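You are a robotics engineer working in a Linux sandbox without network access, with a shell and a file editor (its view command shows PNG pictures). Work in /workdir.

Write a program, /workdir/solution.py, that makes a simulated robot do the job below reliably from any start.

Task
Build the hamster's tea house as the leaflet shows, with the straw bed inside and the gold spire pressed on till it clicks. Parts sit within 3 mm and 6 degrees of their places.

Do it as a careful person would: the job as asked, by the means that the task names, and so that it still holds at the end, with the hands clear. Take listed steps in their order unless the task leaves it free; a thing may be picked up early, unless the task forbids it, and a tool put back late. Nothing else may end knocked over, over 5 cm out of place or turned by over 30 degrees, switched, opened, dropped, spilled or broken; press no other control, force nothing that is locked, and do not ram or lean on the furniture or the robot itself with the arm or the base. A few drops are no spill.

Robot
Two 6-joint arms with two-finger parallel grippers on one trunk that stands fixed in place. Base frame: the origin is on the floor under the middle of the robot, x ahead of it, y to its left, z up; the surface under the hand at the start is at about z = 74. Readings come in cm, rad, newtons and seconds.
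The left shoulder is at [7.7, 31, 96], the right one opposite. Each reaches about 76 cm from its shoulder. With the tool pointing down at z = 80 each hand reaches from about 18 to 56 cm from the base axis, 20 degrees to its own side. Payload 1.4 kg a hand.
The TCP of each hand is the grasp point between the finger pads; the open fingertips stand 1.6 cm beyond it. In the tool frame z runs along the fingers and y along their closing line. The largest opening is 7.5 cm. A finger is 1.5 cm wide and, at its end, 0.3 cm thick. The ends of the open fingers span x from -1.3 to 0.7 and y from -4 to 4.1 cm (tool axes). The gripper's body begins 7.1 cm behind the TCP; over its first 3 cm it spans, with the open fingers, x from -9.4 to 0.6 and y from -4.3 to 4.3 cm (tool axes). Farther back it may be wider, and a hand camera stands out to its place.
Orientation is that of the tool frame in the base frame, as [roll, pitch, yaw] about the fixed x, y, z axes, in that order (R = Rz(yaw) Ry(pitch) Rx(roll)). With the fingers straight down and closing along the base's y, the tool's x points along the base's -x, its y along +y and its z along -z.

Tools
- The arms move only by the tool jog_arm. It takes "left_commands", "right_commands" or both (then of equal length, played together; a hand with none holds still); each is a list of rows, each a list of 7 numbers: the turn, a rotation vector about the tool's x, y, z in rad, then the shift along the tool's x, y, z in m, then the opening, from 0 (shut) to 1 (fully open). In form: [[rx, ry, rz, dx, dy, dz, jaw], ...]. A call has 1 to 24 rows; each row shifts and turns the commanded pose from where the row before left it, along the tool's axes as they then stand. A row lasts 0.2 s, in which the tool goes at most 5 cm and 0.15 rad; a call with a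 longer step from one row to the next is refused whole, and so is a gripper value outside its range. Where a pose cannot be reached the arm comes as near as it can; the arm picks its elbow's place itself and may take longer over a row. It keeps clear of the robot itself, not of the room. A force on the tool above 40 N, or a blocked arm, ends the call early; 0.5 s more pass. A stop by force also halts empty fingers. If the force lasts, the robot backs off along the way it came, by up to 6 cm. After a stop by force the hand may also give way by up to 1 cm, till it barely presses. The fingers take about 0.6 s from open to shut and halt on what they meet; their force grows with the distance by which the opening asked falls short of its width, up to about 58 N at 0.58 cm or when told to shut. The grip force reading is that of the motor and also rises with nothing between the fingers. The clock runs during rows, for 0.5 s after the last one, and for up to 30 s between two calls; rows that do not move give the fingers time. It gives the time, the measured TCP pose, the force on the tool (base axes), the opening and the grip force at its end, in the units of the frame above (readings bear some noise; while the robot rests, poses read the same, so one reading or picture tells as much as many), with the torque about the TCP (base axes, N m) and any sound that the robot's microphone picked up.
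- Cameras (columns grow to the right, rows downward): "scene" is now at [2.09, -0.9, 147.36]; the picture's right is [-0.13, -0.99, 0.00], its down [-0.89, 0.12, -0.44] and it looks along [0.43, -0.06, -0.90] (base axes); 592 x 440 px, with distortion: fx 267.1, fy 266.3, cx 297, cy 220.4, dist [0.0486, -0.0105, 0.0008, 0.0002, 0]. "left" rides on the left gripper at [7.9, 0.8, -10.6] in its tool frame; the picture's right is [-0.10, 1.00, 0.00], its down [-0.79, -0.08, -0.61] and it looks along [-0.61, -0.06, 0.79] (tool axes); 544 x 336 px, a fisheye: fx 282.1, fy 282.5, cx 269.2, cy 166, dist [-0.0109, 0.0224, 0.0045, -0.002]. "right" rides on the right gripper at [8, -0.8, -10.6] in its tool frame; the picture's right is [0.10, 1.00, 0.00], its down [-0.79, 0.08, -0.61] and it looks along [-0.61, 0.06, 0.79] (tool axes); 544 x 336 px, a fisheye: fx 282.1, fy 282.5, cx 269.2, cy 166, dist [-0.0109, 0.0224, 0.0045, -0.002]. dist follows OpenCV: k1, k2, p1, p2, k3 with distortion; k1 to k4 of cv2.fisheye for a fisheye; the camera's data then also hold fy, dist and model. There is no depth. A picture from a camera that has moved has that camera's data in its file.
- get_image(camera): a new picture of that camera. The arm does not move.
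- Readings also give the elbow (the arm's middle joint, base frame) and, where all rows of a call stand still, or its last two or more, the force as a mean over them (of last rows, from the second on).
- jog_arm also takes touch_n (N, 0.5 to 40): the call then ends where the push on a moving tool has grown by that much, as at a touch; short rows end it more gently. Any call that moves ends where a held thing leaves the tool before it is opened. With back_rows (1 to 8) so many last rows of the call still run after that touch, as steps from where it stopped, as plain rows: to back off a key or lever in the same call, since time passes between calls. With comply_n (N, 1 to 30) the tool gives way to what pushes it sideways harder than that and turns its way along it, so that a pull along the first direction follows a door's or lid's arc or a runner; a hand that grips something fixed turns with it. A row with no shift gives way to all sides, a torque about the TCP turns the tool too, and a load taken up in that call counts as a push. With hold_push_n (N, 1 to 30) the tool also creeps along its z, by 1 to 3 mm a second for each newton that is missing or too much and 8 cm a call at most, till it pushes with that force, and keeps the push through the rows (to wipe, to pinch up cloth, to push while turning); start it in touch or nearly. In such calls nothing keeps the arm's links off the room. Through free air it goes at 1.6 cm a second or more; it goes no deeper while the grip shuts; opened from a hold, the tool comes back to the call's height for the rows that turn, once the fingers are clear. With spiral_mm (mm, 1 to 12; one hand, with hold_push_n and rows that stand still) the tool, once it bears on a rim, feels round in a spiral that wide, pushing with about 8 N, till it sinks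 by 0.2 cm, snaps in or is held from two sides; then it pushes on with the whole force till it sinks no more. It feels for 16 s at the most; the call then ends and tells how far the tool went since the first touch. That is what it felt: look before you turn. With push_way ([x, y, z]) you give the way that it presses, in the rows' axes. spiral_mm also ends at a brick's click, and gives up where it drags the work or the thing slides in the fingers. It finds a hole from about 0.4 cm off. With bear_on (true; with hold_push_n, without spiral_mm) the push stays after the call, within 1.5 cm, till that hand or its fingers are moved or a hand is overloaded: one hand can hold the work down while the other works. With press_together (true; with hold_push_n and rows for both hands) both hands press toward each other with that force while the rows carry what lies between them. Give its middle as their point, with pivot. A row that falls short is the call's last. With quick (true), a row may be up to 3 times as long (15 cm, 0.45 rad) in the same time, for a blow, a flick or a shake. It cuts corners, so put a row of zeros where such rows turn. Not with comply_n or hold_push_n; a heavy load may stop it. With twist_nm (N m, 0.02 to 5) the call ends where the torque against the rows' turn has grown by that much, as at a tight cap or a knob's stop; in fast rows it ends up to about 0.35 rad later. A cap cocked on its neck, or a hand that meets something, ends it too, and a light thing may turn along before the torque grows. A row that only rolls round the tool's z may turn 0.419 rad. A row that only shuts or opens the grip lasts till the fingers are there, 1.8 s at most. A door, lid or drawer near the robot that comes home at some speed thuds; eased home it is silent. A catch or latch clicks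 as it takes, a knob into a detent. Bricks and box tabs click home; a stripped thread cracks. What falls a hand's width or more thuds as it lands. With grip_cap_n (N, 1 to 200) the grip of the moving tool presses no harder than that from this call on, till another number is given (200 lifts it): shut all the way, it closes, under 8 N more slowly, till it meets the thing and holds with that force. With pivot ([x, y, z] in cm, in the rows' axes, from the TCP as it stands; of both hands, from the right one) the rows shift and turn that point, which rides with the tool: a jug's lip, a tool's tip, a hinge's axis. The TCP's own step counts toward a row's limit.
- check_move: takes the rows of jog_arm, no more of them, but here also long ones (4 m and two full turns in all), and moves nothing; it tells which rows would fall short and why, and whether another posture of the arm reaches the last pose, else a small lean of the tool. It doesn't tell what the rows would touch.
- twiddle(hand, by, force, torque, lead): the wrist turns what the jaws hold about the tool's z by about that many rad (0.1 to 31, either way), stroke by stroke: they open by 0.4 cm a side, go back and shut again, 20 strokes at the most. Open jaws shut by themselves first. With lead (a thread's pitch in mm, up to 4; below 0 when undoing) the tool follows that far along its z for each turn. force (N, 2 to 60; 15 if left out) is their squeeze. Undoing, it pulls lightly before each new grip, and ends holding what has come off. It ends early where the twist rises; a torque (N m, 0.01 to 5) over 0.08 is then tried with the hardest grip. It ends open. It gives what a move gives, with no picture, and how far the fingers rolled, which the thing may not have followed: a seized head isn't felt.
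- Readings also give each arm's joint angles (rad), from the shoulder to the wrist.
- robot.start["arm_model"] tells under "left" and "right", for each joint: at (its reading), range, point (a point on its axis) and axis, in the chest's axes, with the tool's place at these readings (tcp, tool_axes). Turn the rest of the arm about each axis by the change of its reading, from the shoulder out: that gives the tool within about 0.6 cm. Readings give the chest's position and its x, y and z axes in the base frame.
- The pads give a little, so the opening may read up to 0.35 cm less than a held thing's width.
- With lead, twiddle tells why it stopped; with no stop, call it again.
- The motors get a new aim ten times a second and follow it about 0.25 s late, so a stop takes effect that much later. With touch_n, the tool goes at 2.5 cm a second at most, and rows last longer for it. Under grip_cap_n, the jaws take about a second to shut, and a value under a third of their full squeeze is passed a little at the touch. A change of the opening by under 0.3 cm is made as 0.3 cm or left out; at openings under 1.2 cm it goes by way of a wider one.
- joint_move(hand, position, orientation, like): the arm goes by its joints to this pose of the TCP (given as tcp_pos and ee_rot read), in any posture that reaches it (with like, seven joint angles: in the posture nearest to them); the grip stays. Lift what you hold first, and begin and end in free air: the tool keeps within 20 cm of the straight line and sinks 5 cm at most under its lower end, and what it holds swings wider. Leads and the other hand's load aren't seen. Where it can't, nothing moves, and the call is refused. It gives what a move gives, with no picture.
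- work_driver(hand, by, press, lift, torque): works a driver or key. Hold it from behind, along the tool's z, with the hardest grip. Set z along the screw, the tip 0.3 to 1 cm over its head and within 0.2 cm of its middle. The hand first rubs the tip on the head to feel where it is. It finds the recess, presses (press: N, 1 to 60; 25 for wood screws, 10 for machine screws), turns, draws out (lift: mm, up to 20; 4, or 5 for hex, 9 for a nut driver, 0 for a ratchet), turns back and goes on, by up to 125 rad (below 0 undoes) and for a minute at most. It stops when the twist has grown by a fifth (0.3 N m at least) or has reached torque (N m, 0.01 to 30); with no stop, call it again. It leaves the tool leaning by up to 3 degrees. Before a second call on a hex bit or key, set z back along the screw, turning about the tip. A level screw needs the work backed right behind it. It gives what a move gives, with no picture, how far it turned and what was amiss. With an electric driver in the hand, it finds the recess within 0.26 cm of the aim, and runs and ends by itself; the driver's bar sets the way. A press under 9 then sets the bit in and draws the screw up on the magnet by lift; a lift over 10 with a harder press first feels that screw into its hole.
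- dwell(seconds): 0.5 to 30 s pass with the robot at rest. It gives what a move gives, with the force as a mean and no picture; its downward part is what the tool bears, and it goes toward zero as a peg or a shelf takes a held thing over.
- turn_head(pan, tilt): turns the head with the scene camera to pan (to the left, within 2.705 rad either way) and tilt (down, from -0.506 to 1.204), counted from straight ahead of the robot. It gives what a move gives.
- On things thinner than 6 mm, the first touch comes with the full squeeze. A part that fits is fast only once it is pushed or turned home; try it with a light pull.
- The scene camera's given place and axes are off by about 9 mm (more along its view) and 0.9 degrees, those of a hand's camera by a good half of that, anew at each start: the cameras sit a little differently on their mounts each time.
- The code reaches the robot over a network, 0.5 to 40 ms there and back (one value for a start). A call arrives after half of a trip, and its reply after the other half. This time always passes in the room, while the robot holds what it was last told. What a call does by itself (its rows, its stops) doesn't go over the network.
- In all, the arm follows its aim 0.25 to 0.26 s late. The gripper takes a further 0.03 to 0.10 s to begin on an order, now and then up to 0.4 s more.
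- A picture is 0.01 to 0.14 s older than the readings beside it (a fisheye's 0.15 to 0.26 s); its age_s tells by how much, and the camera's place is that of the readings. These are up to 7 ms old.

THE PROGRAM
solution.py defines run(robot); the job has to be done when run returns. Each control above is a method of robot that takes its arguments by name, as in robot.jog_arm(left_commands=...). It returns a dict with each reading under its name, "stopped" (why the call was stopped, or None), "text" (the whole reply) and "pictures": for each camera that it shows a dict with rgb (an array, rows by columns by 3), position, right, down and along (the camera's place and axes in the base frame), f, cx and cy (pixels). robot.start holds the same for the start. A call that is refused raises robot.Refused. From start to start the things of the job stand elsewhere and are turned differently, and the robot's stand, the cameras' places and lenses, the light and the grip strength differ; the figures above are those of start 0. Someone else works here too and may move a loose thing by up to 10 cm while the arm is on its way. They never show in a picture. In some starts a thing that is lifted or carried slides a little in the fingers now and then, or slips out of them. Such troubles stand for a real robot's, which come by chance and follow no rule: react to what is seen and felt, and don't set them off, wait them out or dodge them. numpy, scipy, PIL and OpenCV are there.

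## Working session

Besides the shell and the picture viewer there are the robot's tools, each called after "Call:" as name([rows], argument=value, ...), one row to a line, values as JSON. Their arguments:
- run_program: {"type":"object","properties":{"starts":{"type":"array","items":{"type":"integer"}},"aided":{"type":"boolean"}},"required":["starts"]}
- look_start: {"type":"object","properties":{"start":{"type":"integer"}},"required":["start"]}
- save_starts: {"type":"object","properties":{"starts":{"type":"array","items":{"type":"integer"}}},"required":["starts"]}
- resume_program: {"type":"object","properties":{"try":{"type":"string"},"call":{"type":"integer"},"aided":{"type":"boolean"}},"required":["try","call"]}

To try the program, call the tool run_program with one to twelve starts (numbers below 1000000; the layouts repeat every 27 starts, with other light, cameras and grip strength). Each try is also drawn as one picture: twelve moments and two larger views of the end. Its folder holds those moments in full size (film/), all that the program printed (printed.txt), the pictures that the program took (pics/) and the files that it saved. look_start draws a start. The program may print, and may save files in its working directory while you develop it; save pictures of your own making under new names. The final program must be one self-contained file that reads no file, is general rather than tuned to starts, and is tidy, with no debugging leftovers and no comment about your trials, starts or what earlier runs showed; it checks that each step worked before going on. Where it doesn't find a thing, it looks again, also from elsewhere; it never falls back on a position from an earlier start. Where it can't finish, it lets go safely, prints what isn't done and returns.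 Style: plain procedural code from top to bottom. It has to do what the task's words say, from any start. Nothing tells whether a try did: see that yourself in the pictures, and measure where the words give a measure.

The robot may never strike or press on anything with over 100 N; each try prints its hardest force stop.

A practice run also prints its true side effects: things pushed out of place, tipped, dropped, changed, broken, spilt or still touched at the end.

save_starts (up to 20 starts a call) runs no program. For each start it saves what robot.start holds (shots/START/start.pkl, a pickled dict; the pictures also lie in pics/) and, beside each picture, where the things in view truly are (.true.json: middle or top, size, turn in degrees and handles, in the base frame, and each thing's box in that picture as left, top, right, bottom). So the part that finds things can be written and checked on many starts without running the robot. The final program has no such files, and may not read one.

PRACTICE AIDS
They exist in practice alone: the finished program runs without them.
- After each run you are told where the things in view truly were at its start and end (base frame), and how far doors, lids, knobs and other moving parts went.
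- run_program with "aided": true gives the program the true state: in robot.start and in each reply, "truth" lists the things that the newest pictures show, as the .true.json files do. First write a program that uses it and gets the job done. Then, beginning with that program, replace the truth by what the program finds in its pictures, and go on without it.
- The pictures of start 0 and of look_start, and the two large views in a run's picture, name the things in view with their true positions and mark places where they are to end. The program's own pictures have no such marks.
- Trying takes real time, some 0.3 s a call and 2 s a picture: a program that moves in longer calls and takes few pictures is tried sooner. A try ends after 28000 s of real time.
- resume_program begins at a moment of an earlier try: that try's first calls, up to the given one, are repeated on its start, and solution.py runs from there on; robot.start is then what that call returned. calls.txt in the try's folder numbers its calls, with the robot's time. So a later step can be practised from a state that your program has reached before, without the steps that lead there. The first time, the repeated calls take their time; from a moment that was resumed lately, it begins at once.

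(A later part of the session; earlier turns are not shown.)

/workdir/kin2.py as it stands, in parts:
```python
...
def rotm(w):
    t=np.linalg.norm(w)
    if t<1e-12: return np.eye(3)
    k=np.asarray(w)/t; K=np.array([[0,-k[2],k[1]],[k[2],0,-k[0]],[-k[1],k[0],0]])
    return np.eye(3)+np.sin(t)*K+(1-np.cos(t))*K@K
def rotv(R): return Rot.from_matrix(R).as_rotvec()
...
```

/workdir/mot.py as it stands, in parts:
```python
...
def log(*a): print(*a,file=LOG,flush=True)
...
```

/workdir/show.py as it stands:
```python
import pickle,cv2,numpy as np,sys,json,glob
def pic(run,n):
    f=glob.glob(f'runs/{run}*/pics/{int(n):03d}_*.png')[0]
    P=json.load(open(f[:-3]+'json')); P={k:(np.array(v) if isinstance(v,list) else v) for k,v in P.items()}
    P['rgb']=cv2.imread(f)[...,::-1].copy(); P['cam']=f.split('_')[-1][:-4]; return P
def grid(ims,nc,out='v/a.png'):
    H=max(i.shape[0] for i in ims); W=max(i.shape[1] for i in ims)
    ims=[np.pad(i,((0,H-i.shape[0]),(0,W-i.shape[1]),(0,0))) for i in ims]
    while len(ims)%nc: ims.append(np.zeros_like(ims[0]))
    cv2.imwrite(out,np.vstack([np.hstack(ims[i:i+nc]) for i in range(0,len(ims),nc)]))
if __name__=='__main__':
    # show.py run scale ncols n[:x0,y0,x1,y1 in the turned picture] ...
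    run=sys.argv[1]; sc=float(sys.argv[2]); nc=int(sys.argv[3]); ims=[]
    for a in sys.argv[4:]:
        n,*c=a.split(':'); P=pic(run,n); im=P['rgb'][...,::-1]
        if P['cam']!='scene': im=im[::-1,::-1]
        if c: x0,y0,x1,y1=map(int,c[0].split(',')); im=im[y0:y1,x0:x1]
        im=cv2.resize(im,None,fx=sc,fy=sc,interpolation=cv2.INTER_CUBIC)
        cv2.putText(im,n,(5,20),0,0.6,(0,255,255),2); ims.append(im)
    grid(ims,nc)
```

View /workdir/v/a.png

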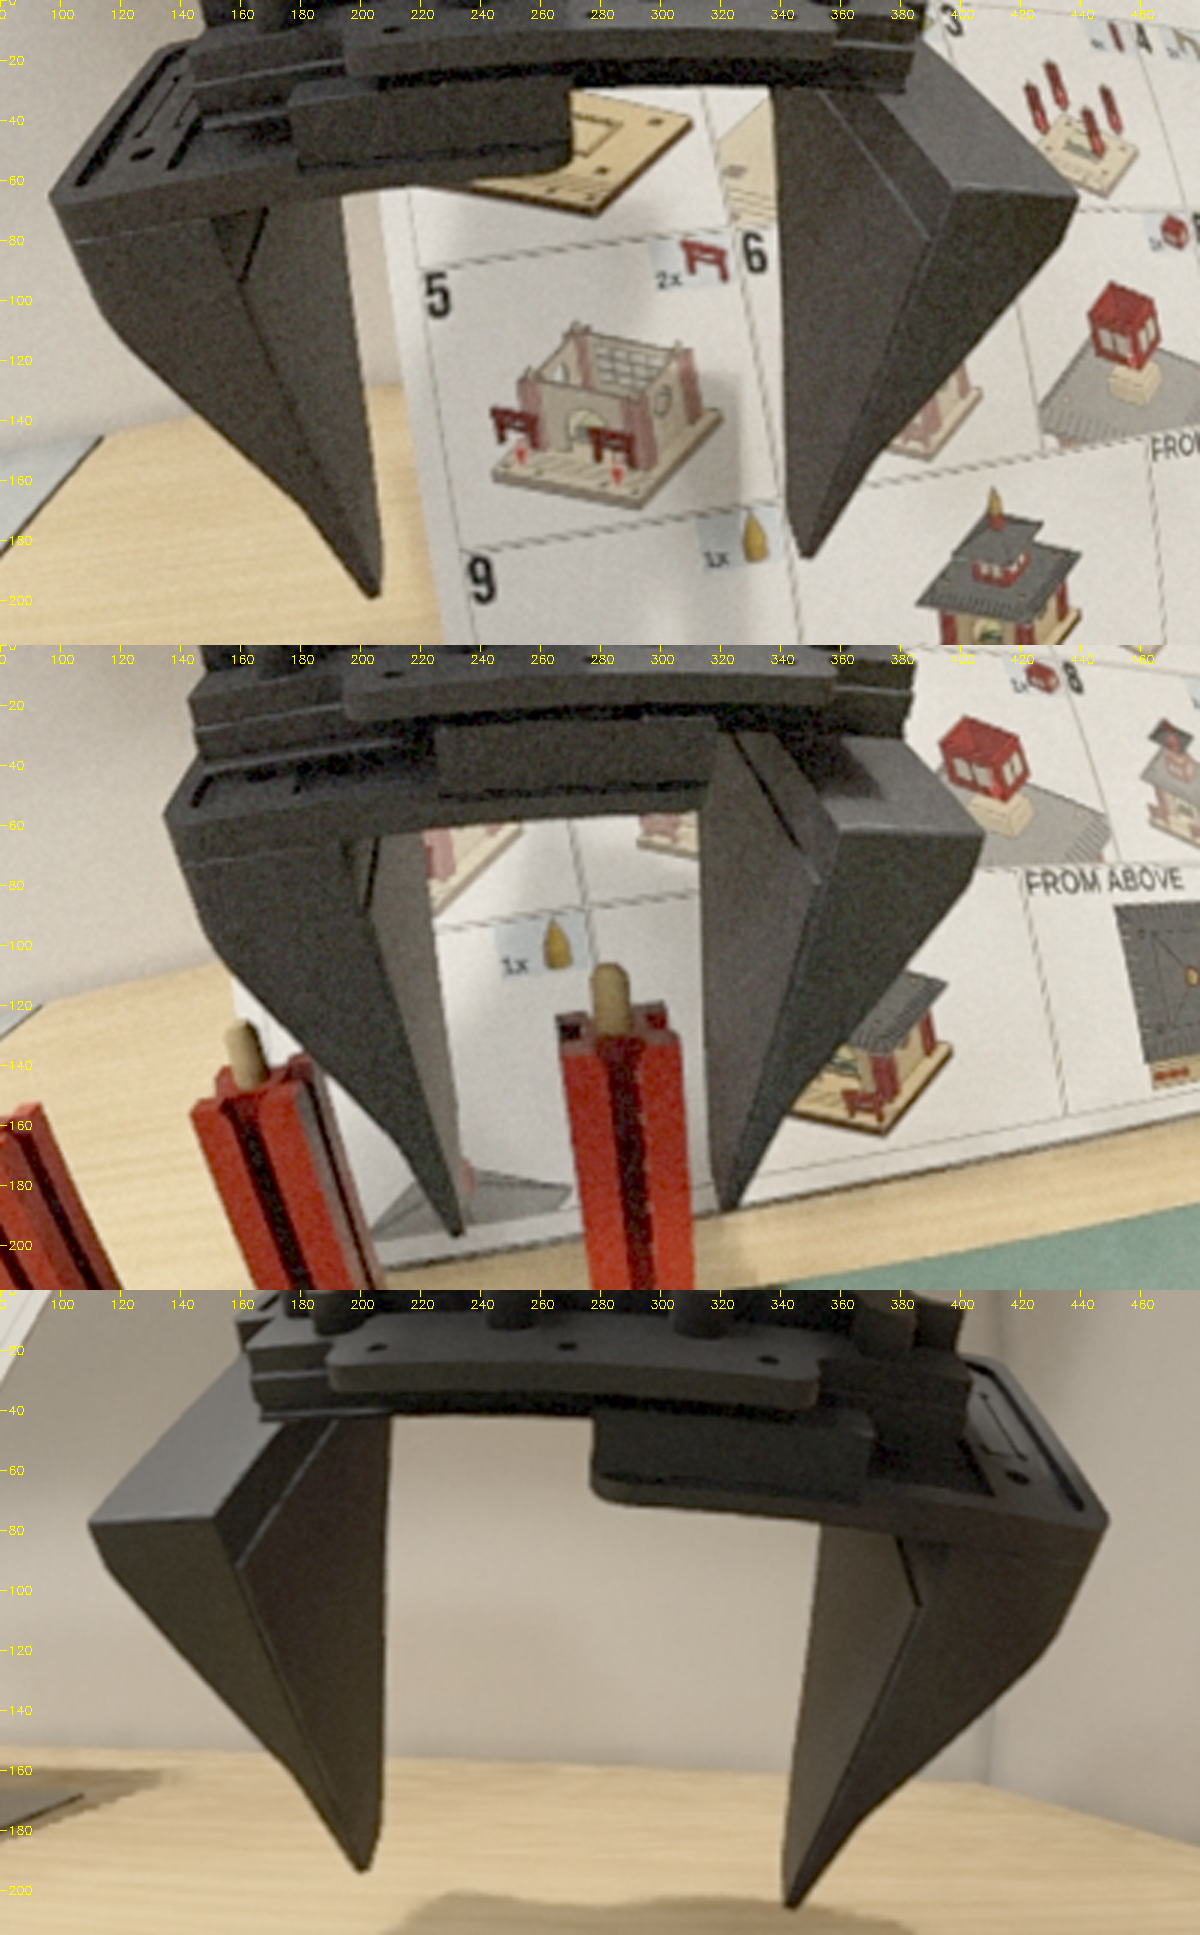

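```bash
cd /workdir; cat > vis.py <<'E'
# ---------------------------------------------------------------- solids and rays

ANY, GREEN, WOOD, RED, DARK, GREY, GOLD, STRAW, BROWN, MOSS, HAND = range(11)


def box(x0, x1, y0, y1, z0, z1):
    return np.array([[x, y, z] for x in (x0, x1) for y in (y0, y1) for z in (z0, z1)], float)


def stack(*levels, at=(0, 0)):
    """Corners of a solid with rectangular sections (half x, half y, z)."""
    return np.array([[at[0] + i * a, at[1] + j * b, z] for a, b, z in levels for i in (-1, 1) for j in (-1, 1)], float)


def lathe(*levels, at=(0, 0), n=16):
    """Corners of a solid with round sections (radius, z)."""
    turn = (np.arange(n) + 0.5) * 2 * np.pi / n
    return np.array([[at[0] + r * np.cos(a), at[1] + r * np.sin(a), z] for r, z in levels for a in turn])


def shape(pieces):
    """Planes and edges of convex pieces (corners, colour); a colour may be given per axis."""
    planes, colours, edges, sides, first = [], [], [], [], 0
    for corners, colour in pieces:
        hull = ConvexHull(corners)
        eq = hull.equations
        face = np.argmax(np.abs(eq[:, None] - eq[None]).max(2) < 1e-4, axis=1)
        own = eq[np.unique(face)]
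        planes.append(own)
        colours.append(np.broadcast_to(colour, 3)[np.abs(own[:, :3]).argmax(1)])
        for i, near in enumerate(hull.neighbors):
            for k, j in enumerate(near):
                if face[i] < face[j]:
                    edges.append(np.delete(hull.simplices[i], k) + first)
                    sides.append([eq[i, :3], eq[j, :3]])
        first += len(corners)
    points = np.vstack([corners for corners, _ in pieces])
    return dict(points=points, edges=np.array(edges), sides=np.array(sides), planes=planes, colours=colours,
                lo=np.array([c.min(0) for c, _ in pieces]), hi=np.array([c.max(0) for c, _ in pieces]))


def node(R=None, t=(0, 0, 0), model=None, parent=None):
    """A thing or a camera with its pose, in the board's frame or in its parent's."""
    return dict(R=np.eye(3) if R is None else np.array(R), t=np.array(t, float), model=model, parent=parent)


def world(thing):
    if thing['parent'] is None:
        return thing['R'], thing['t']
    R, t = world(thing['parent'])
    return R @ thing['R'], R @ thing['t'] + t


def slab(eye, rays, lo, hi):
    """Which rays pass through which boxes."""
    with np.errstate(divide='ignore', invalid='ignore'):
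        a, b = (lo - eye)[None] / rays[:, None], (hi - eye)[None] / rays[:, None]
    return np.maximum(np.minimum(a, b).max(2), 0) <= np.maximum(a, b).min(2)


def cast(things, eye, rays):
    """Distance, colour, normal and thing's number of what each ray meets first."""
    far, colour = np.full(len(rays), 1e3), np.zeros(len(rays), int)
    normal, which = np.zeros((len(rays), 3)), np.full(len(rays), -1)
    for number, thing in enumerate(things):
        R, t = world(thing)
        m, e, d = thing['model'], (eye - t) @ R, rays @ R
        near = np.flatnonzero(slab(e, d, m['lo'].min(0)[None], m['hi'].max(0)[None])[:, 0])
        through = slab(e, d[near], m['lo'], m['hi'])
        for k in np.flatnonzero(through.any(0)):
            i, planes = near[through[:, k]], m['planes'][k]
            slope = d[i] @ planes[:, :3].T + 1e-12
            reach = -(planes[:, :3] @ e + planes[:, 3]) / slope
            enter = np.where(slope < 0, reach, -1e9)
            face, dist = enter.argmax(1), enter.max(1)
            hit = (dist > 0) & (dist <= np.where(slope > 0, reach, 1e9).min(1)) & (dist < far[i])
            i, face = i[hit], face[hit]
            far[i], colour[i], which[i] = dist[hit], m['colours'][k][face], number
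            normal[i] = planes[face, :3] @ R.T
    return far, colour, normal, which


# ---------------------------------------------------------------- cameras and colours

def bend(lens, angle):
    """Picture radius, in focal lengths, of a ray at this angle from the camera's axis."""
    k = lens['dist']
    if lens['model'] == 'fisheye':
        return angle * (1 + k[0] * angle ** 2 + k[1] * angle ** 4 + k[2] * angle ** 6 + k[3] * angle ** 8)
    r = np.tan(np.minimum(angle, 1.1))
    return r * (1 + k[0] * r ** 2 + k[1] * r ** 4)


def project(view, points):
    R, t = world(view)
    local, lens = (points - t) @ R, view['lens']
    r = np.hypot(local[..., 0], local[..., 1]) + 1e-9
    scale = bend(lens, np.minimum(np.arctan2(r, local[..., 2]), 1.5)) / r
    return local[..., :2] * scale[..., None] * [lens['f'], lens['fy']] + [lens['cx'], lens['cy']]


def rays_of(view, pixels):
    lens = view['lens']
    flat = (np.asarray(pixels, float) - [lens['cx'], lens['cy']]) / [lens['f'], lens['fy']]
    r = np.hypot(flat[..., 0], flat[..., 1]) + 1e-9
    table = np.linspace(0, 1.5 if lens['model'] == 'fisheye' else 1.1, 600)
    angle = np.interp(r, bend(lens, table), table)
    local = np.concatenate([flat * (np.sin(angle) / r)[..., None], np.cos(angle)[..., None]], -1)
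    return local @ world(view)[0].T


def inside(view, pixels, margin=3):
    rows, columns = view['rgb'].shape[:2]
    return ((pixels >= margin) & (pixels <= [columns - 1 - margin, rows - 1 - margin])).all(-1)


def lookup(image, pixels):
    pixels = pixels.astype(np.float32)
    return cv2.remap(image, pixels[..., 0], pixels[..., 1], cv2.INTER_LINEAR, borderMode=cv2.BORDER_REPLICATE)


def ramp(value, zero, one):
    return np.clip((value - zero) / (one - zero), 0, 1)


def colour_maps(rgb):
    """How well each pixel fits each of the kit's colours, from 0 to 1."""
    r, g, b = np.moveaxis(cv2.GaussianBlur(rgb, (0, 0), 0.7), 2, 0)
    warm, blue, light = np.log((r + 8) / (g + 8)), np.log((b + 8) / (g + 8)), np.maximum(r, g)
    maps = np.zeros((HAND + 1,) + r.shape, np.float32)
    maps[GREEN] = ramp(warm, -0.08, -0.22) * ramp(blue, -0.62, -0.45)
    maps[WOOD] = ramp(warm, -0.06, 0.03) * ramp(warm, 0.62, 0.42) * ramp(blue, -0.12, -0.25) * ramp(light, 35, 75)
    maps[RED] = ramp(warm, 0.5, 0.9)
    maps[DARK] = ramp(light, 100, 45) * (1 - maps[GREEN])
    maps[GREY] = ramp(np.abs(warm - 0.04), 0.25, 0.13) * ramp(np.abs(blue), 0.35, 0.2) * ramp(light, 190, 150)
    maps[GOLD] = ramp(blue, -0.6, -0.95) * ramp(warm, 0.1, 0.2) * ramp(warm, 0.8, 0.6)
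    maps[STRAW] = ramp(blue, -0.45, -0.65) * ramp(warm, 0.16, 0.08) * ramp(warm, -0.25, -0.12)
    maps[BROWN] = ramp(warm, 0.3, 0.5) * ramp(warm, 1.2, 0.9)
    maps[MOSS] = ramp(warm, -0.15, -0.35) * ramp(blue, -0.35, -0.55)
    maps[HAND] = ramp(light, 105, 70) * ramp(warm, -0.25, -0.1) * ramp(warm, 0.7, 0.5)
    return maps


# ---------------------------------------------------------------- fitting edges

def outline(view, things, wanted, spacing=4.0):
    """Points on the visible edges of the wanted things, with their normals in the picture and the colours beside them."""
    eye, parts = world(view)[1], []
    for number, thing in enumerate(things):
        if not any(thing is w for w in wanted):
            continue
        R, t = world(thing)
        m = thing['model']
        a, b = (m['points'][m['edges'][:, k]] @ R.T + t for k in (0, 1))
        facing = np.einsum('ekc,ec->ek', m['sides'] @ R.T, eye - a) > 0
        sharp = (m['sides'][:, 0] * m['sides'][:, 1]).sum(1) < 0.88
        seen = np.flatnonzero(facing.any(1) & (sharp | ~facing.all(1)))
        chain = project(view, a[seen, None] + (b - a)[seen, None] * np.linspace(0, 1, 5)[:, None])
        length = np.linalg.norm(np.diff(chain, axis=1), axis=2).sum(1)
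        count = np.where(length > 1.5, np.clip(np.round(length / spacing), 1, 60), 0).astype(int)
        edge = np.repeat(seen, count)
        share = (np.arange(count.sum()) - np.repeat(np.cumsum(count) - count, count) + 0.5) / np.repeat(count, count)
        parts.append((a[edge] + (b - a)[edge] * share[:, None], (b - a)[edge], np.full(len(edge), number), edge, share))
    point, along, number, edge, share = (np.concatenate(column) for column in zip(*parts))
    pixel = project(view, point)
    tangent = project(view, point + along * 1e-3) - pixel
    tangent /= np.linalg.norm(tangent, axis=1)[:, None] + 1e-12
    lines = dict(point=point, number=number, edge=edge, share=share, pixel=pixel, normal=tangent[:, ::-1] * [1, -1])
    lines = {key: value[inside(view, pixel, 4)] for key, value in lines.items()}
    steps = np.array([-0.4, 0.4, -1.8, 1.8, -4.5, 4.5])
    probes = lines['pixel'][:, None] + lines['normal'][:, None] * steps[:, None]
    far, colour, normal, which = cast(things, eye, rays_of(view, probes.reshape(-1, 2)))
    far, colour, which = (v.reshape(-1, 6) for v in (far, colour, which))
    normal = normal.reshape(-1, 6, 3)
    depth = np.linalg.norm(lines['point'] - eye, axis=1)[:, None]
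    own = (which[:, :2] == lines['number'][:, None]) & (np.abs(far[:, :2] - depth) < 0.25 + 0.01 * depth)
    differ = ((colour[:, 0] != colour[:, 1]) | ((normal[:, 0] * normal[:, 1]).sum(1) < 0.88)
              | (np.abs(far[:, 0] - far[:, 1]) > 0.5))
    keep = own.any(1) & (far[:, :2] > depth - 0.6).all(1) & differ & (colour[:, :2] == colour[:, 2:4]).all(1)
    keep &= (colour != HAND).all(1) | (own & (colour[:, :2] == HAND)).any(1)
    lines['colour'] = colour[:, :2]
    return {key: value[keep] for key, value in lines.items()}


def edge_scores(view, lines, reach):
    """For each line, how much each half-pixel step along it looks like its edge, and the edge's finer place there."""
    steps = np.arange(-2 * reach - 4, 2 * reach + 5) / 2
    normal = lines['normal'][:, None]
    pixels = lines['pixel'][:, None] + normal * steps[:, None]
    profile = sum(lookup(view['rgb'], pixels + normal[..., ::-1] * [k, -k]) for k in (-1, 0, 1)) / 3
    profile = gaussian_filter1d(profile, 1.0, axis=1)
    slope = np.linalg.norm(profile[:, 2:] - profile[:, :-2], axis=2)
    before, here, after = slope[:, 2:-4], slope[:, 3:-3], slope[:, 4:-2]
    finer = steps[4:-4] + 0.25 * np.clip((before - after) / np.minimum(before - 2 * here + after, -1e-6), -1, 1)
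    strength = ramp(here / (profile[:, 4:-4].max(2) + 25), 0.03, 0.16) * (here >= before) * (here > after)
    change = np.zeros_like(here)
    for colour in range(1, HAND + 1):
        for side, sign in ((0, 1), (1, -1)):
            i = np.flatnonzero(lines['colour'][:, side] == colour)
            if len(i):
                fits = lookup(view['maps'][colour], pixels[i])
                change[i] += sign * (fits[:, :-8] - fits[:, 8:])
    change[(lines['colour'] != ANY).all(1)] *= 0.65
    change[lines['colour'][:, 0] == lines['colour'][:, 1]] = 0.15
    return strength * np.clip(change, 0, 1) * inside(view, pixels[:, 4:-4], 2), finer


def loosen(thing, shift, turn, pivot=(0, 0, 0)):
    """Lets a fit move a thing by about this much (cm, degrees; along its own axes) round a pivot of its own."""
    spread = np.r_[np.broadcast_to(shift, 3), np.radians(np.broadcast_to(turn, 3))]
    thing['prior'] = (thing['R'].copy(), thing['t'].copy(), np.array(pivot, float), spread)
    thing['step'] = np.zeros(6)
    return thing


def set_step(thing, step):
    R, t, pivot, spread = thing['prior']
    turn = rotm(step[3:] * spread[3:])
    thing['step'], thing['R'], thing['t'] = step, R @ turn, t + R @ (step[:3] * spread[:3] + pivot - turn @ pivot)


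def carries(carrier, thing):
    return thing is not None and (thing is carrier or carries(carrier, thing['parent']))


def line_slopes(view, things, lines, free):
    """How far each line's edge moves in the picture for a step of each free thing."""
    pull = np.stack([((project(view, lines['point'] + 1e-3 * axis) - lines['pixel']) * lines['normal']).sum(1)
                     for axis in np.eye(3)], 1) * 1e3
    blocks = []
    for mover in free:
        R, t = world(mover)
        _, _, pivot, spread = mover['prior']
        sign = np.array([carries(mover, thing) for thing in things], float)[lines['number']] - carries(mover, view)
        lever = lines['point'] - t - R @ pivot
        axes = R @ mover['R'].T @ mover['prior'][0]
        blocks.append(sign[:, None] * np.hstack([pull @ axes, np.cross(lever, pull) @ R]) * spread)
    return np.hstack(blocks)


def gather(jobs, free, reach, spacing):
    """Edge evidence of all jobs (view, things in it, things to use)."""
    found = []
    for job, (view, things, wanted) in enumerate(jobs):
        lines = outline(view, things, wanted, spacing)
        if len(lines['point']):
            lines['score'], lines['finer'] = edge_scores(view, lines, reach)
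            lines['slopes'] = line_slopes(view, things, lines, free)
            lines['job'] = np.full(len(lines['point']), job)
            found.append(lines)
    return {key: np.concatenate([lines[key] for lines in found]) for key in found[0]} if found else None


def search(lines, start, reach):
    """The step that brings most lines onto edges, by narrowing random trials."""
    dice = np.random.default_rng(0)
    pick = dice.permutation(np.flatnonzero(lines['colour'][:, 0] != lines['colour'][:, 1]))[:500]
    if len(pick) < 6:
        return np.zeros_like(start)
    slopes, rows = lines['slopes'][pick], np.arange(len(pick))
    size = len(start)
    mean = np.zeros(size)
    cover = np.linalg.inv(np.eye(size) + slopes.T @ slopes / len(pick) / (0.45 * reach) ** 2)
    for blur in np.geomspace(max(reach / 5, 1.5), 1.0, 6):
        smooth = np.pad(gaussian_filter1d(lines['score'][pick], 2 * blur, axis=1, mode='constant'), ((0, 0), (1, 1)))
        smooth = np.minimum(smooth * 5 * blur, 1)
        trials = mean + dice.standard_normal((900, size)) @ np.linalg.cholesky(cover + 1e-9 * np.eye(size)).T
        at = np.clip(np.round(2 * (trials @ slopes.T + reach)) + 1, 0, smooth.shape[1] - 1).astype(int)
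        merit = smooth[rows, at].mean(1) - 0.004 * ((trials + start) ** 2).sum(1)
        best = trials[np.argsort(-merit)[:45]]
        mean, cover = best.mean(0), 1.2 * np.cov(best.T) + 0.03 * cover
    return mean


def settle(lines, start, step, widths):
    """Weighted least squares onto the nearest good edge of each line."""
    slopes, rows = lines['slopes'], np.arange(len(lines['slopes']))
    for width in widths:
        miss = lines['finer'] - (slopes @ step)[:, None]
        weight = lines['score'] / (1 + (miss / width) ** 2) ** 2
        best = weight.argmax(1)
        weight = weight[rows, best] / max(width, 0.8) ** 2
        firm = slopes.T @ (slopes * weight[:, None]) + np.eye(len(start))
        step = np.linalg.solve(firm, slopes.T @ (weight * lines['finer'][rows, best]) - start)
    lines['miss'] = lines['finer'][rows, best] - slopes @ step
    lines['weight'] = weight
    lines['met'] = (lines['score'][rows, best] > 0.2) & (np.abs(lines['miss']) < 1.2)
    lines['clear'] = lines['colour'][:, 0] != lines['colour'][:, 1]
    return step, firm


def fit(jobs, free, reach=12, spacing=4.0):
    """Moves the free things till the models' edges lie on the pictures'. Gives the lines of the last round."""
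    lines = None
    for span in [r for r in (reach, reach // 2) if r > 5] + [4, 3]:
        lines = gather(jobs, free, span, spacing if span < 5 else 1.5 * spacing)
        if lines is None:
            break
        start = np.concatenate([thing['step'] for thing in free])
        step = search(lines, start, span) if span > 5 else np.zeros_like(start)
        step, firm = settle(lines, start, step, (2.5, 2, 1.5, 1.5) if span > 3 else (1.2, 1.0, 0.8, 0.8))
        cover = np.linalg.inv(firm)
        for k, thing in enumerate(free):
            set_step(thing, (start + step)[6 * k:6 * k + 6])
            thing['cover'] = cover[6 * k:6 * k + 6, 6 * k:6 * k + 6] * np.outer(thing['prior'][3], thing['prior'][3])
    return lines
E
cat > head.py <<'E'
import cv2
import numpy as np
from scipy.ndimage import gaussian_filter1d
from scipy.spatial import ConvexHull
E
cat > tri.py <<'E'
from show import *
exec(open('head.py').read()+open('kin2.py').read()+open('vis.py').read())
def mount(h):
    s=1 if h=='left' else -1
    a=np.array([-.609,-.060*s,.791]); a/=np.linalg.norm(a); r=np.array([-.098*s,.995,0]); r-=a*(r@a); r/=np.linalg.norm(r)
    return np.array([r,np.cross(a,r),a]).T,np.array([7.95,.81*s,-10.58])
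if __name__=='__main__':
  for h in('left','right'):
    M=[];T=[]
    for s in range(40):
        st=pickle.load(open(f'shots/{s}/start.pkl','rb')); P=st['pictures'][h]; R2=Rot.from_euler('xyz',st[h+'_ee_rot']).as_matrix()
        M.append(R2.T@np.array([P['right'],P['down'],P['along']]).T); T.append(R2.T@(P['position']-st[h+'_tcp_pos']))
        if s<40 and h=='left': print(P['f'],P['rgb'].shape[0],end='; ')
    print(np.mean(M,0).round(4),np.mean(T,0).round(3),np.std(T,0).round(3))
  P=pic('007',104); v=node(*mount('left')); v['lens']=P
  for sg,L in ((-1,[((349,185.5),(323,189)),((343,173),(317,177)),((390,81),(353,80)),((397,63),(358,62)),((439,66),(408,62)),((432,80),(405,76))]),(1,[((204,199),(231,197)),((207,187),(233,185)),((160,94),(202,90)),((96,66),(134,57)),((115,105),(149,97))])):
    for a,b in L:
        d1,d2=rays_of(v,np.array([543.5,335.5])-np.array([a,b]))
        s=np.linalg.lstsq(np.array([d1,-d2]).T,[0,sg*1.5,0],rcond=None)[0]; X=v['t']+d1*s[0]; print(a,(X-[0,sg*3.75,0]).round(2))
E
python3 tri.py
```

```text
282.1 336; 282.1 336; 282.1 336; 282.1 336; 282.1 336; 282.1 336; 282.1 336; 282.1 336; 282.1 336; 282.1 336; 282.1 336; 282.1 336; 282.1 336; 282.1 336; 282.1 336; 282.1 336; 282.1 336; 282.1 336; 282.1 336; 282.1 336; 282.1 336; 282.1 336; 282.1 336; 282.1 336; 282.1 336; 282.1 336; 282.1 336; 282.1 336; 282.1 336; 282.1 336; 282.1 336; 282.1 336; 282.1 336; 282.1 336; 282.1 336; 282.1 336; 282.1 336; 282.1 336; 282.1 336; 282.1 336; [[-9.750e-02 -7.870e-01 -6.092e-01]
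 [ 9.952e-01 -7.720e-02 -5.950e-02]
 [-1.000e-04 -6.121e-01  7.908e-01]] [  7.949   0.788 -10.568] [0.042 0.037 0.034]
[[ 9.770e-02 -7.869e-01 -6.092e-01]
 [ 9.952e-01  7.720e-02  5.980e-02]
 [-1.000e-04 -6.122e-01  7.907e-01]] [  7.947  -0.787 -10.578] [0.061 0.047 0.04 ]
(349, 185.5) [-0.18 -0.38  1.95]
(343, 173) [-0.81 -0.11  1.6 ]
(390, 81) [ 0.01 -0.53 -5.07]
(397, 63) [ 0.16 -0.5  -5.96]
(439, 66) [-0.24 -2.74 -5.74]
(432, 80) [-1.19 -3.5  -4.4 ]
(204, 199) [-0.3   0.1   2.27]
(207, 187) [-1.19 -0.    2.43]
(160, 94) [ 0.12  0.23 -5.13]
(96, 66) [-0.18  2.35 -6.53]
(115, 105) [-0.39  2.41 -4.59]
```

```bash
cd /workdir; cat > par.py <<'E'
G = dict(fz=1.2, px0=-2.5, px1=5.9, py=5.4, ph=0.48, rx=-6.7, ry0=3.3, ry1=6.7, rh=0.31, fx=7.7, fy=7.6,
         rim_x=2.35, rim_y=2.95, rim_w=0.4, rim_c=1.7, jig_l=2.3, jig_a=0.05, jig_w=1.2, jig_z=0.9,
         mx0=-16.0, mx1=14.0, my0=-39.0, my1=38.0, mz=1.7,
         sock=1.15, sock_z=1.0, sock_h=0.48, post_x=11.8, post_y=18.0, post_d=5.8,
         pw=0.9, groove=0.23, core=0.5, body=7.2, pin=0.28, pin_z=1.0, peg=0.42, peg_z=1.0, fun=0.15, fun_z=0.35,
         wt=0.18, wh=7.1, wl=4.85, ws=3.65, sl_l=3.4, sl_s=2.3, sl_a=0.23, sl_w=0.5, sl_z=0.8,
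         rl=2.3, rt=0.3, rz=3.6, rtop=0.5, rleg=0.3, rlegy=1.7, rs_l=2.3, rs_a=0.33, rs_w=0.5, rs_z=0.8,
         wx=6.9, wy=8.1, wz=0.3, wz1=1.0, wx1=5.9, wy1=7.1, boss=1.95, boss_z=2.9, boss_c=0.2, hole=0.35,
         so=2.5, si=2.05, sz=3.6,
         tb=1.95, tb_z=0.8, te=4.2, te_z=1.1, ta=0.9, ta_z=2.8, kr=0.9, k_z=4.2, tp=0.28, tp_z=5.1,
         gr=0.75, g1=1.0, g2=2.0, gr2=0.55, gl=3.2, gr3=0.05, bx=2.2, by=2.8, bz=1.2,
         f0x=0.0, f0b=-0.45, f0z=1.9, f0t=0.2, f1b=-1.2, f1z=0.9, f1t=0.4, f2z=-0.3, f2t=0.55, f2x=0.0, f3z=-4.7, f3t=2.4, f3x=0.1, f4z=-6.2, f4t=2.5, f4x=0.1, f4b=-6.0)
E
cat > mod.py <<'E'
def board_pieces(g):
    out=[(box(g['mx0'],g['mx1'],g['my0'],g['my1'],-g['mz'],0),GREEN)]
    for s in (-1,1):
        a,b=g['fx']+g['jig_a'],g['fy']+g['jig_a']
        out.append((box(s*a,s*(a+g['jig_w']),-g['jig_l'],g['jig_l'],0,g['jig_z']),WOOD))
        out.append((box(-g['jig_l'],g['jig_l'],s*b,s*(b+g['jig_w']),0,g['jig_z']),WOOD))
        for x,y,k in ((5.2,30,'sl_l'),(-.8,21.5,'sl_l'),(-8.2,22.5,'sl_s'),(-8.2,33.5,'sl_s')):
            out.append((box(x+s*g['sl_a'],x+s*(g['sl_a']+g['sl_w']),y-g[k],y+g[k],0,g['sl_z']),WOOD))
        for x in (-2.5,-8):
            out.append((box(x+s*g['rs_a'],x+s*(g['rs_a']+g['rs_w']),-32.5-g['rs_l'],-32.5+g['rs_l'],0,g['rs_z']),WOOD))
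    for k in range(4):
        at=(g['post_x'],g['post_y']+g['post_d']*k); z=g['sock_z']
        out.append((stack((g['sock'],g['sock'],0),(g['sock'],g['sock'],z),at=at),WOOD))
        out.append((stack((g['sock_h'],g['sock_h'],z-.01),(g['sock_h'],g['sock_h'],z+.003),at=at),DARK))
    return out
def floor_pieces(g):
    z=g['fz']; out=[(box(-g['fx'],g['fx'],-g['fy'],g['fy'],0,z),(DARK,DARK,WOOD))]
    for s in (-1,1):
        for x,y,r in ((g['px0'],g['py'],g['ph']),(g['px1'],g['py'],g['ph']),(g['rx'],g['ry0'],g['rh']),(g['rx'],g['ry1'],g['rh'])):
            out.append((stack((r,r,z-.01),(r,r,z+.003),at=(x,s*y)),DARK))
        c,a,b,w=g['rim_c'],g['rim_x'],g['rim_y'],g['rim_w']
        out.append((box(c+s*a,c+s*(a+w),-b-w,b+w,z,1.5),WOOD)); out.append((box(c-a,c+a,s*b,s*(b+w),z,1.5),WOOD))
    return out
def post_pieces(g):
    "origin: middle of the shoulder"
    w,a,c,H=g['pw'],g['groove'],g['core'],g['body']; f=a+g['fun']; h=H-g['fun_z']
    out=[(stack((c,c,0),(c,c,h),(c-g['fun'],c-g['fun'],H)),(ANY,ANY,RED))]
    for i in (-1,1):
        for j in (-1,1):
            out.append((np.vstack([box(a,w,a,w,0,h),box(f,w,f,w,H,H)[::2]])*[i,j,1],RED))
    out.append((lathe((g['pin'],H),(g['pin'],H+g['pin_z']-.15),(g['pin']-.12,H+g['pin_z']),n=10),WOOD))
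    p=g['peg']; out.append((stack((p,p,0),(p,p,.15-g['peg_z']),(p-.12,p-.12,-g['peg_z'])),WOOD))
    return out
def wall_pieces(g,k):
    return [(box(-g['wt'],g['wt'],-g[k],g[k],0,g['wh']),(WOOD,BROWN,BROWN))]
def rail_pieces(g):
    t,z=g['rt'],g['rz']
    out=[(box(-t,t,-g['rl'],g['rl'],z-g['rtop'],z),RED)]
    for s in (-1,1): out.append((box(-t,t,s*g['rlegy']-g['rleg'],s*g['rlegy']+g['rleg'],1.0,z-g['rtop']),RED))
    return out
def wide_pieces(g):
    z=g['wz1']; b=g['boss']; c=g['boss_c']
    out=[(stack((g['wx'],g['wy'],0),(g['wx'],g['wy'],g['wz']),(g['wx1'],g['wy1'],z)),GREY),(stack((b,b,z),(b,b,g['boss_z']-c),(b-c,b-c,g['boss_z'])),WOOD)]
    for i in (-1,1):
        for j in (-1,1): out.append((lathe((g['hole'],z-.01),(g['hole'],z+.003),at=(4.2*i,5.4*j),n=8),DARK))
    return out
def storey_pieces(g):
    o,i,z=g['so'],g['si'],g['sz']; out=[]
    for s in (-1,1): out+=[(box(s*i,s*o,-o,o,0,z),RED),(box(-i,i,s*i,s*o,0,z),RED)]
    return out
def top_pieces(g):
    b,e,a=g['tb'],g['te'],g['ta']
    return [(stack((b,b,0),(b,b,g['tb_z'])),WOOD),(stack((e,e,g['tb_z']),(e,e,g['te_z']),(a,a,g['ta_z'])),GREY),
            (lathe((g['kr'],g['ta_z']),(g['kr'],g['k_z'])),RED),(lathe((g['tp'],g['k_z']),(g['tp'],g['tp_z']-.15),(g['tp']-.1,g['tp_z']),n=10),WOOD)]
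def spire_pieces(g):
    return [(lathe((g['gr'],0),(g['gr'],g['g1']),(g['gr2'],g['g2']),(g['gr3'],g['gl'])),GOLD)]
def bed_pieces(g):
    return [(box(-g['bx'],g['bx'],-g['by'],g['by'],0,g['bz']),(MOSS,MOSS,STRAW))]
def hand_pieces(g,gap,side):
    out=[]
    def level(x,b,t,z): return [[x,0,z],[b,0,z],[x,t,z],[b,t*.5,z]]
    b2=g['f1b']+(g['f4b']-g['f1b'])*(g['f2z']-g['f1z'])/(g['f4z']-g['f1z']); b3=g['f1b']+(g['f4b']-g['f1b'])*(g['f3z']-g['f1z'])/(g['f4z']-g['f1z'])
    L=[level(g['f0x'],g['f0b'],g['f0t'],g['f0z']),level(g['f0x'],g['f1b'],g['f1t'],g['f1z']),level(g['f2x'],b2,g['f2t'],g['f2z']),level(g['f3x'],b3,g['f3t'],g['f3z']),level(g['f4x'],g['f4b'],g['f4t'],g['f4z'])]
    for s in (-1,1):
        for part in (L[0]+L[1]+L[2],L[2]+L[3]+L[4]): out.append(((np.array(part)+[0,gap/2,0])*[1,s,1],HAND))
    return out
def palm_pieces(gap,side):
    return [(box(-4.5,0.6,-4.7,4.7,-12,-7.0),HAND),(box(-3.5,0.3,side*(gap/2-3.9),side*(gap/2+2.6),-8,-5.8),HAND)]
TABLE=[(box(-40,60,-90,90,-3,-1.7),ANY)]
E
cat > lab.py <<'E'
from show import *
exec(''.join(open(f).read() for f in('head.py','kin2.py','vis.py','par.py','mod.py')))
from tri import mount
np.set_printoptions(precision=3,suppress=True,linewidth=170)
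def mkview(P,F,gap=7.5,gain=(1,1,1)):
    v=node(np.array([P['right'],P['down'],P['along']]).T,P['position']-np.array([F[0],F[1],75.7]))
    v['R']=Rot.from_matrix(v['R']).as_matrix(); v['lens']=P; v['rgb']=(P['rgb']*np.array(gain)).astype('f4'); v['maps']=colour_maps(v['rgb']); v['read']=(v['R'].copy(),v['t'].copy())
    if P['cam']!='scene':
        R,t=mount(P['cam']); s=1 if P['cam']=='left' else -1
        v['hand']=node(R.T,-R.T@t,shape(hand_pieces(G,gap,s)),v); v['palm']=node(model=shape(palm_pieces(gap,s)),parent=v['hand']); v['gap']=gap
    return v
def draw(v,things,wanted,sc=2,lines=None,crop=None):
    im=cv2.resize(v['lens']['rgb'][...,::-1],None,fx=sc,fy=sc,interpolation=cv2.INTER_CUBIC)
    L=outline(v,things,wanted,3) if lines is None else lines
    for i,p in enumerate((L['pixel']+.5)*sc-.5):
        c=(255,255,0) if lines is None else ((0,255,0) if L['met'][i] else (255,0,255) if L['clear'][i] else (255,100,0))
        cv2.circle(im,(int(round(p[0]*16)),int(round(p[1]*16))),12,c,-1,cv2.LINE_AA,4)
    if v['lens']['cam']!='scene': im=im[::-1,::-1].copy()
    if crop: im=im[int(crop[1]*sc):int(crop[3]*sc),int(crop[0]*sc):int(crop[2]*sc)]
    return im
E
cat > t1.py <<'E'
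from lab import *
from rect import rect
import time
floor=node(model=shape(floor_pieces(G))); board=node(model=shape(board_pieces(G))); table=node(model=shape(TABLE))
ims=[];V={}
for n in (7,11,16,21,26,31,136,113,45,60,118,55):
    v=mkview(pic('007',n),(37.3,-4)); t0=time.time()
    loosen(v['hand'],.4,.7); L=fit([(v,[v['hand'],v['palm']],[v['hand']])],[v['hand']],12)
    loosen(v,.8,2.5,(0,0,13)); T=[floor,board,table,v['hand'],v['palm']]
    L=fit([(v,T,[floor])],[v],24)
    print(n,'%.2fs'%(time.time()-t0),len(L['met']),L['met'][L['clear']].mean().round(2),L['miss'][L['met']].std().round(2),v['t']-v['read'][1],np.degrees(rotv(v['R']@v['read'][0].T)),v['hand']['step'])
    ims.append(draw(v,T,[floor,board,v['hand']],1.1)); V[n]=v
grid(ims,3)
E
python3 t1.py
```

```text
7 0.18s 345 0.84 0.19 [-0.609 -0.385  0.627] [-0.527  0.14  -0.406] [-0.132  0.239  2.408  0.53   1.68  -0.331]
11 0.14s 314 0.84 0.41 [-0.252  0.007  0.652] [-1.268  0.36  -0.407] [-0.131  0.255  2.453  0.473  1.463 -0.145]
16 0.23s 396 0.82 0.25 [-0.472 -0.142  0.648] [-0.685 -0.025 -0.524] [-0.139  0.331  2.574  0.653  1.899  0.242]
21 0.19s 481 0.85 0.4 [-0.928 -0.391  0.184] [-0.459  0.237 -0.052] [-0.165  0.297  2.411  0.556  1.433  0.039]
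26 0.16s 444 0.76 0.21 [-0.379 -0.884  0.498] [-0.481  0.371 -0.486] [-0.108  0.294  2.301  0.39   1.45  -0.128]
31 0.16s 392 0.83 0.2 [ 0.083 -0.86   0.605] [-0.597  0.303 -0.688] [-0.157  0.306  2.515  0.589  1.761  0.05 ]
136 0.19s 380 0.23 0.25 [ 1.193 -1.315  1.242] [4.719 3.591 0.403] [-0.606 -0.374  1.245  0.207  1.627 -0.09 ]
113 0.12s 239 0.77 0.16 [-0.202 -0.286  0.524] [4.145 2.733 0.959] [-0.764 -0.331  1.588 -0.107  1.488 -0.1  ]
45 0.13s 237 0.77 0.28 [-0.017 -0.22   0.412] [ 0.508  0.459 -0.52 ] [-0.094  0.133  2.272  0.746  1.561 -0.612]
60 0.16s 141 0.86 0.19 [-0.186 -0.175  0.655] [ 0.157  0.043 -0.557] [-0.193  0.358  2.579  0.253  1.212  0.251]
118 0.15s 261 0.79 0.32 [-0.001 -0.334  0.794] [4.588 2.562 0.339] [-0.71  -0.357  1.511 -0.001  1.646 -0.153]
55 0.14s 145 0.71 0.27 [-0.014 -0.661  0.597] [ 0.382  0.571 -0.353] [-0.166  0.33   2.458  0.727  1.577  0.311]
```

View /workdir/v/a.png

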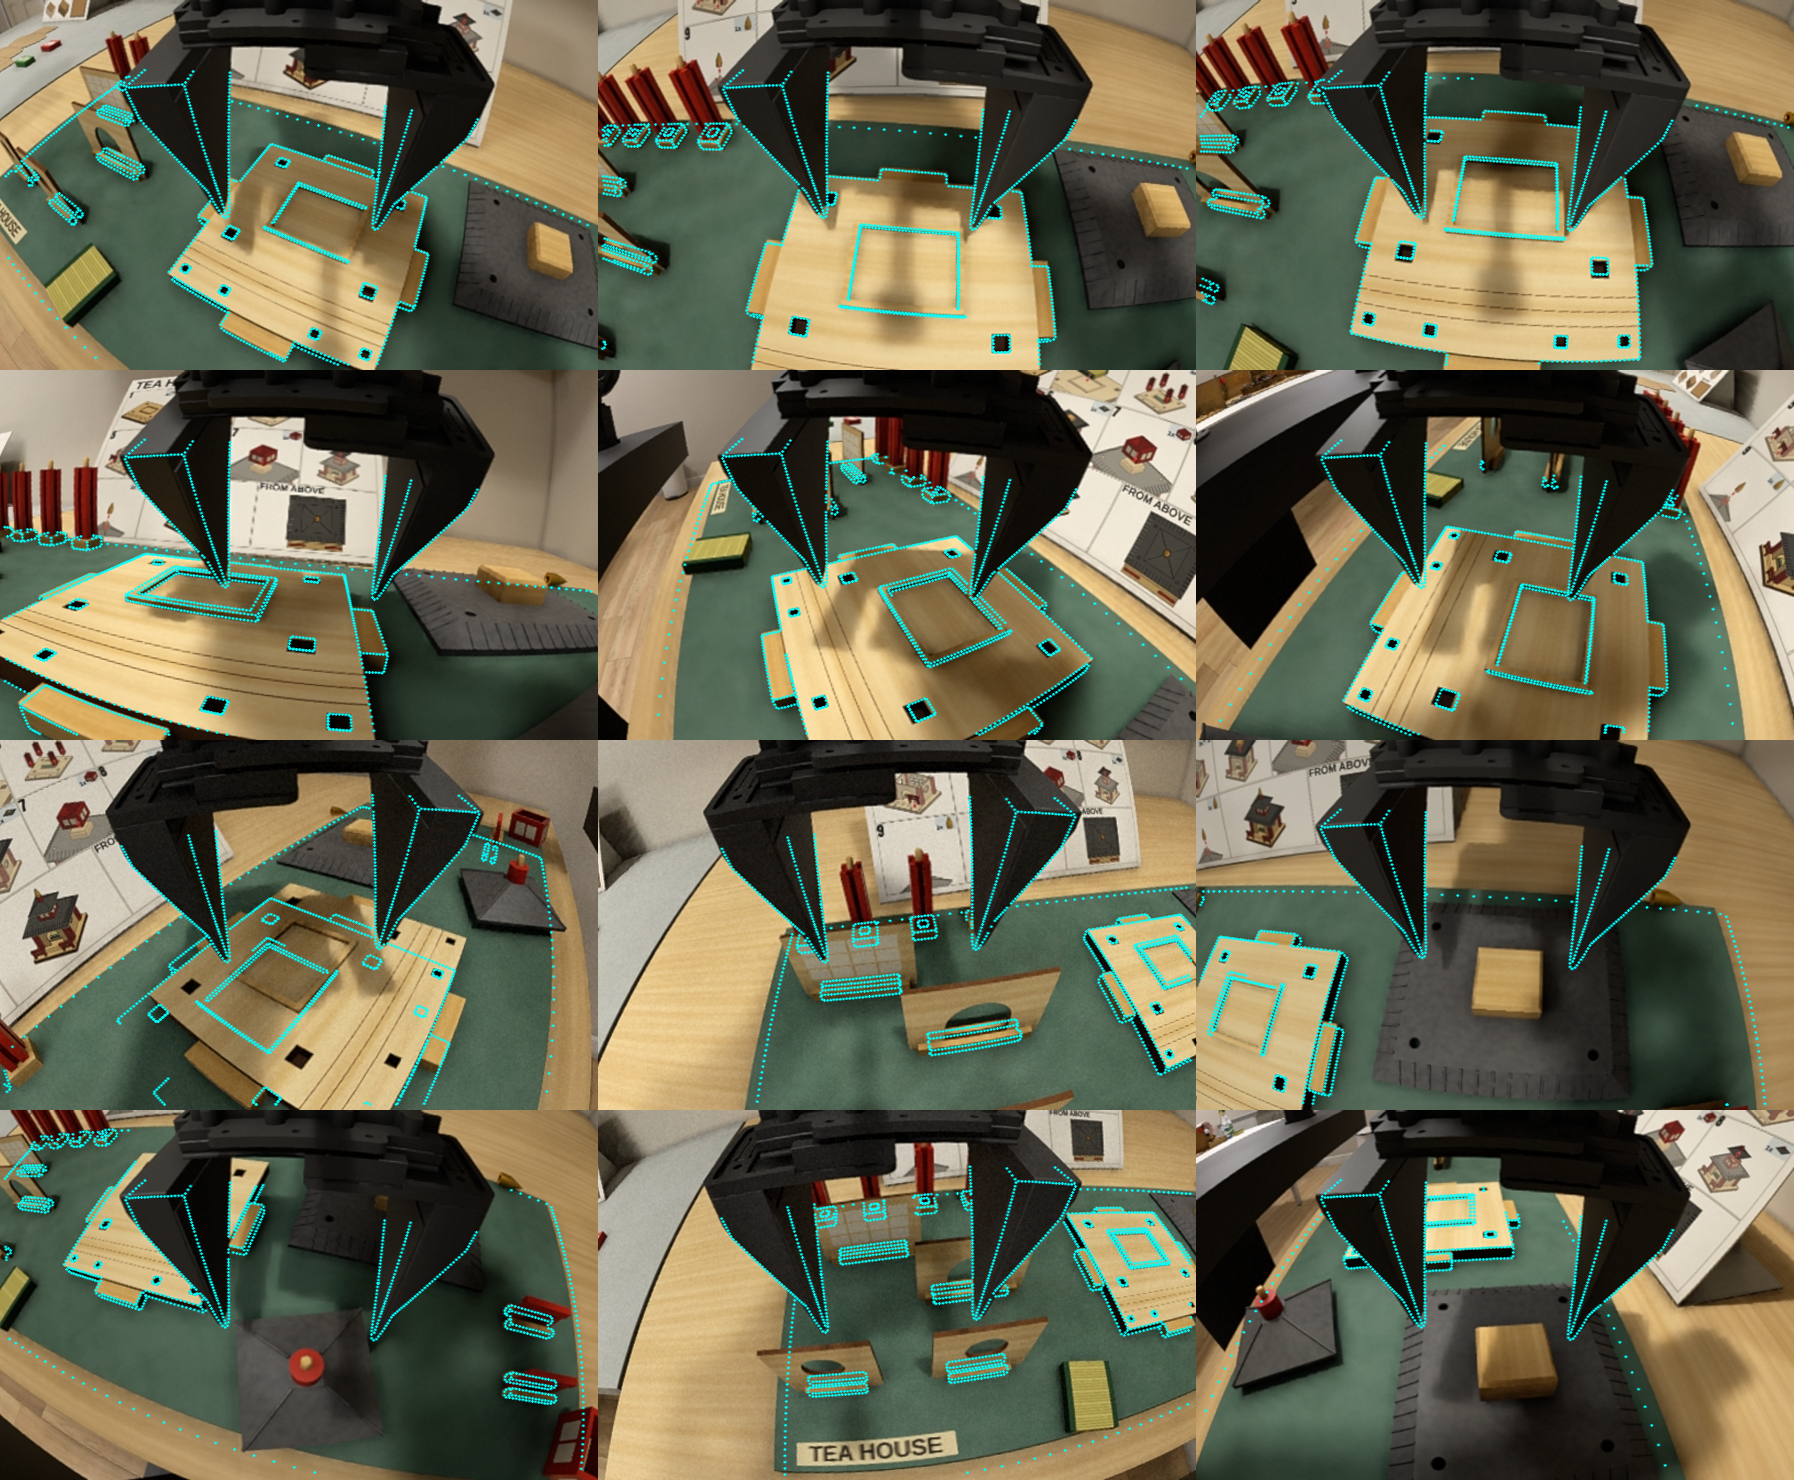

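```bash
cd /workdir; cat >> lab.py <<'E'
MAKE=dict(floor=floor_pieces,board=board_pieces,post=post_pieces,long=lambda g:wall_pieces(g,'wl'),short=lambda g:wall_pieces(g,'ws'),rail=rail_pieces,wide=wide_pieces,storey=storey_pieces,top=top_pieces,spire=spire_pieces,bed=bed_pieces)
def mk(kind,t=(0,0,0),R=None,parent=None):
    n=node(R,t,shape(MAKE[kind](G)),parent); n['make']=MAKE[kind]; return n
def pts(make,g): return np.vstack([c for c,_ in make(g)])
def bundle(jobs,free,keys,reach=4,sig=.3,spacing=3):
    allth={id(t):t for j in jobs for t in j[1]}.values()
    L=gather(jobs,free,reach,spacing); cols=np.zeros((len(L['job']),len(keys)))
    cache={}
    for j,(v,things,wanted) in enumerate(jobs):
        for k,th in enumerate(things):
            m=(L['job']==j)&(L['number']==k)
            if not m.any(): continue
            if id(th['make']) not in cache:
                p0=pts(th['make'],G); cache[id(th['make'])]=[(pts(th['make'],{**G,key:G[key]+.01})-p0)/.01 for key in keys]
            e=th['model']['edges'][L['edge'][m]]; s=L['share'][m][:,None]; R=world(th)[0]
            for c,d in enumerate(cache[id(th['make'])]):
                if not d.any(): continue
                D=(d[e[:,0]]*(1-s)+d[e[:,1]]*s)@R.T
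                cols[m,c]=((project(v,L['point'][m]+1e-3*D)-L['pixel'][m])*L['normal'][m]).sum(1)*1e3*sig
    L['slopes']=np.hstack([L['slopes'],cols])
    start=np.concatenate([t['step'] for t in free]+[np.zeros(len(keys))])
    step,firm=settle(L,start,np.zeros_like(start),(reach/2,reach/3,reach/3,reach/4))
    for k,t in enumerate(free): set_step(t,(start+step)[6*k:6*k+6])
    sd=np.sqrt(np.diag(np.linalg.inv(firm)))[6*len(free):]*sig
    for c,key in enumerate(keys): G[key]+=step[6*len(free)+c]*sig
    sh={}
    for th in allth:
        if 'make' in th:
            if id(th['make']) not in sh: sh[id(th['make'])]=shape(th['make'](G))
            th['model']=sh[id(th['make'])]
    print('met',L['met'][L['clear']].mean().round(3),'rms',L['miss'][L['met']].std().round(3))
    return dict(zip(keys,sd)),L
def saveG(): open('par.py','w').write('G = '+repr({k:round(float(v),3) for k,v in G.items()})+'\n')
E
cat > t2.py <<'E'
from lab import *
jobs=[];free=[]
mkr={}
for s in range(24):
    st=pickle.load(open(f'shots/{s}/start.pkl','rb'))
    for h in ('left','right'):
        P=st['pictures'][h]; P['cam']=h; v=mkview(P,(0,0)); H=v['hand']; H['make']=mkr.setdefault(7.5,lambda g:hand_pieces(g,7.5,1))
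        loosen(H,.35,.5,mount(h)[1]); job=(v,[H,v['palm']],[H]); fit([job],[H],16); jobs.append(job); free.append(H); del v['maps']; v['maps']=colour_maps(v['rgb']).astype('f4')
keys=[k for k in G if k[0]=='f' and k[1].isdigit()]
for it in range(8): sd,L=bundle(jobs,free,keys,4 if it<6 else 3,.15)
print({k:(round(G[k],2),round(sd[k],2)) for k in keys}); saveG()
st=np.array([f['step']*f['prior'][3] for f in free]); st[:,3:]*=57.3
for k in (0,1): print(st[k::2].mean(0),st[k::2].std(0))
ims=[draw(j[0],j[1],j[2],2,crop=(80,0,480,220)) for j in jobs[:2]]
for n,gap in ((142,4.5),(150,1.8)):
    v=mkview(pic('007',n),(0,0),gap); H=v['hand']; H['R'],H['t']=free[0]['R'],free[0]['t']; ims.append(draw(v,[H,v['palm']],[H,v['palm']],2,crop=(80,0,480,220)))
grid(ims,2)
E
time python3 t2.py
```

```text
met 0.773 rms 0.376
met 0.78 rms 0.331
met 0.8 rms 0.309
met 0.805 rms 0.286
met 0.807 rms 0.291
met 0.82 rms 0.292
met 0.825 rms 0.292
met 0.83 rms 0.29
{'f0x': (np.float64(0.54), np.float64(0.04)), 'f0b': (np.float64(-0.53), np.float64(0.04)), 'f0z': (np.float64(1.57), np.float64(0.04)), 'f0t': (np.float64(0.27), np.float64(0.01)), 'f1b': (np.float64(-1.98), np.float64(0.04)), 'f1z': (np.float64(-0.14), np.float64(0.04)), 'f1t': (np.float64(0.58), np.float64(0.01)), 'f2z': (np.float64(0.23), np.float64(0.05)), 'f2t': (np.float64(0.18), np.float64(0.01)), 'f2x': (np.float64(0.56), np.float64(0.04)), 'f3z': (np.float64(-5.48), np.float64(0.04)), 'f3t': (np.float64(1.89), np.float64(0.01)), 'f3x': (np.float64(1.13), np.float64(0.04)), 'f4z': (np.float64(-5.85), np.float64(0.04)), 'f4t': (np.float64(2.27), np.float64(0.01)), 'f4x': (np.float64(0.57), np.float64(0.04)), 'f4b': (np.float64(-5.69), np.float64(0.04))}
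[-0.067  0.032  0.001  0.387  0.013 -0.037] [0.338 0.326 0.395 0.274 0.289 0.275]
[ 0.068 -0.029 -0.004 -0.132  0.033  0.067] [0.405 0.261 0.563 0.335 0.335 0.234]
real	0m12.022s
user	0m16.323s
sys	0m1.025s
```

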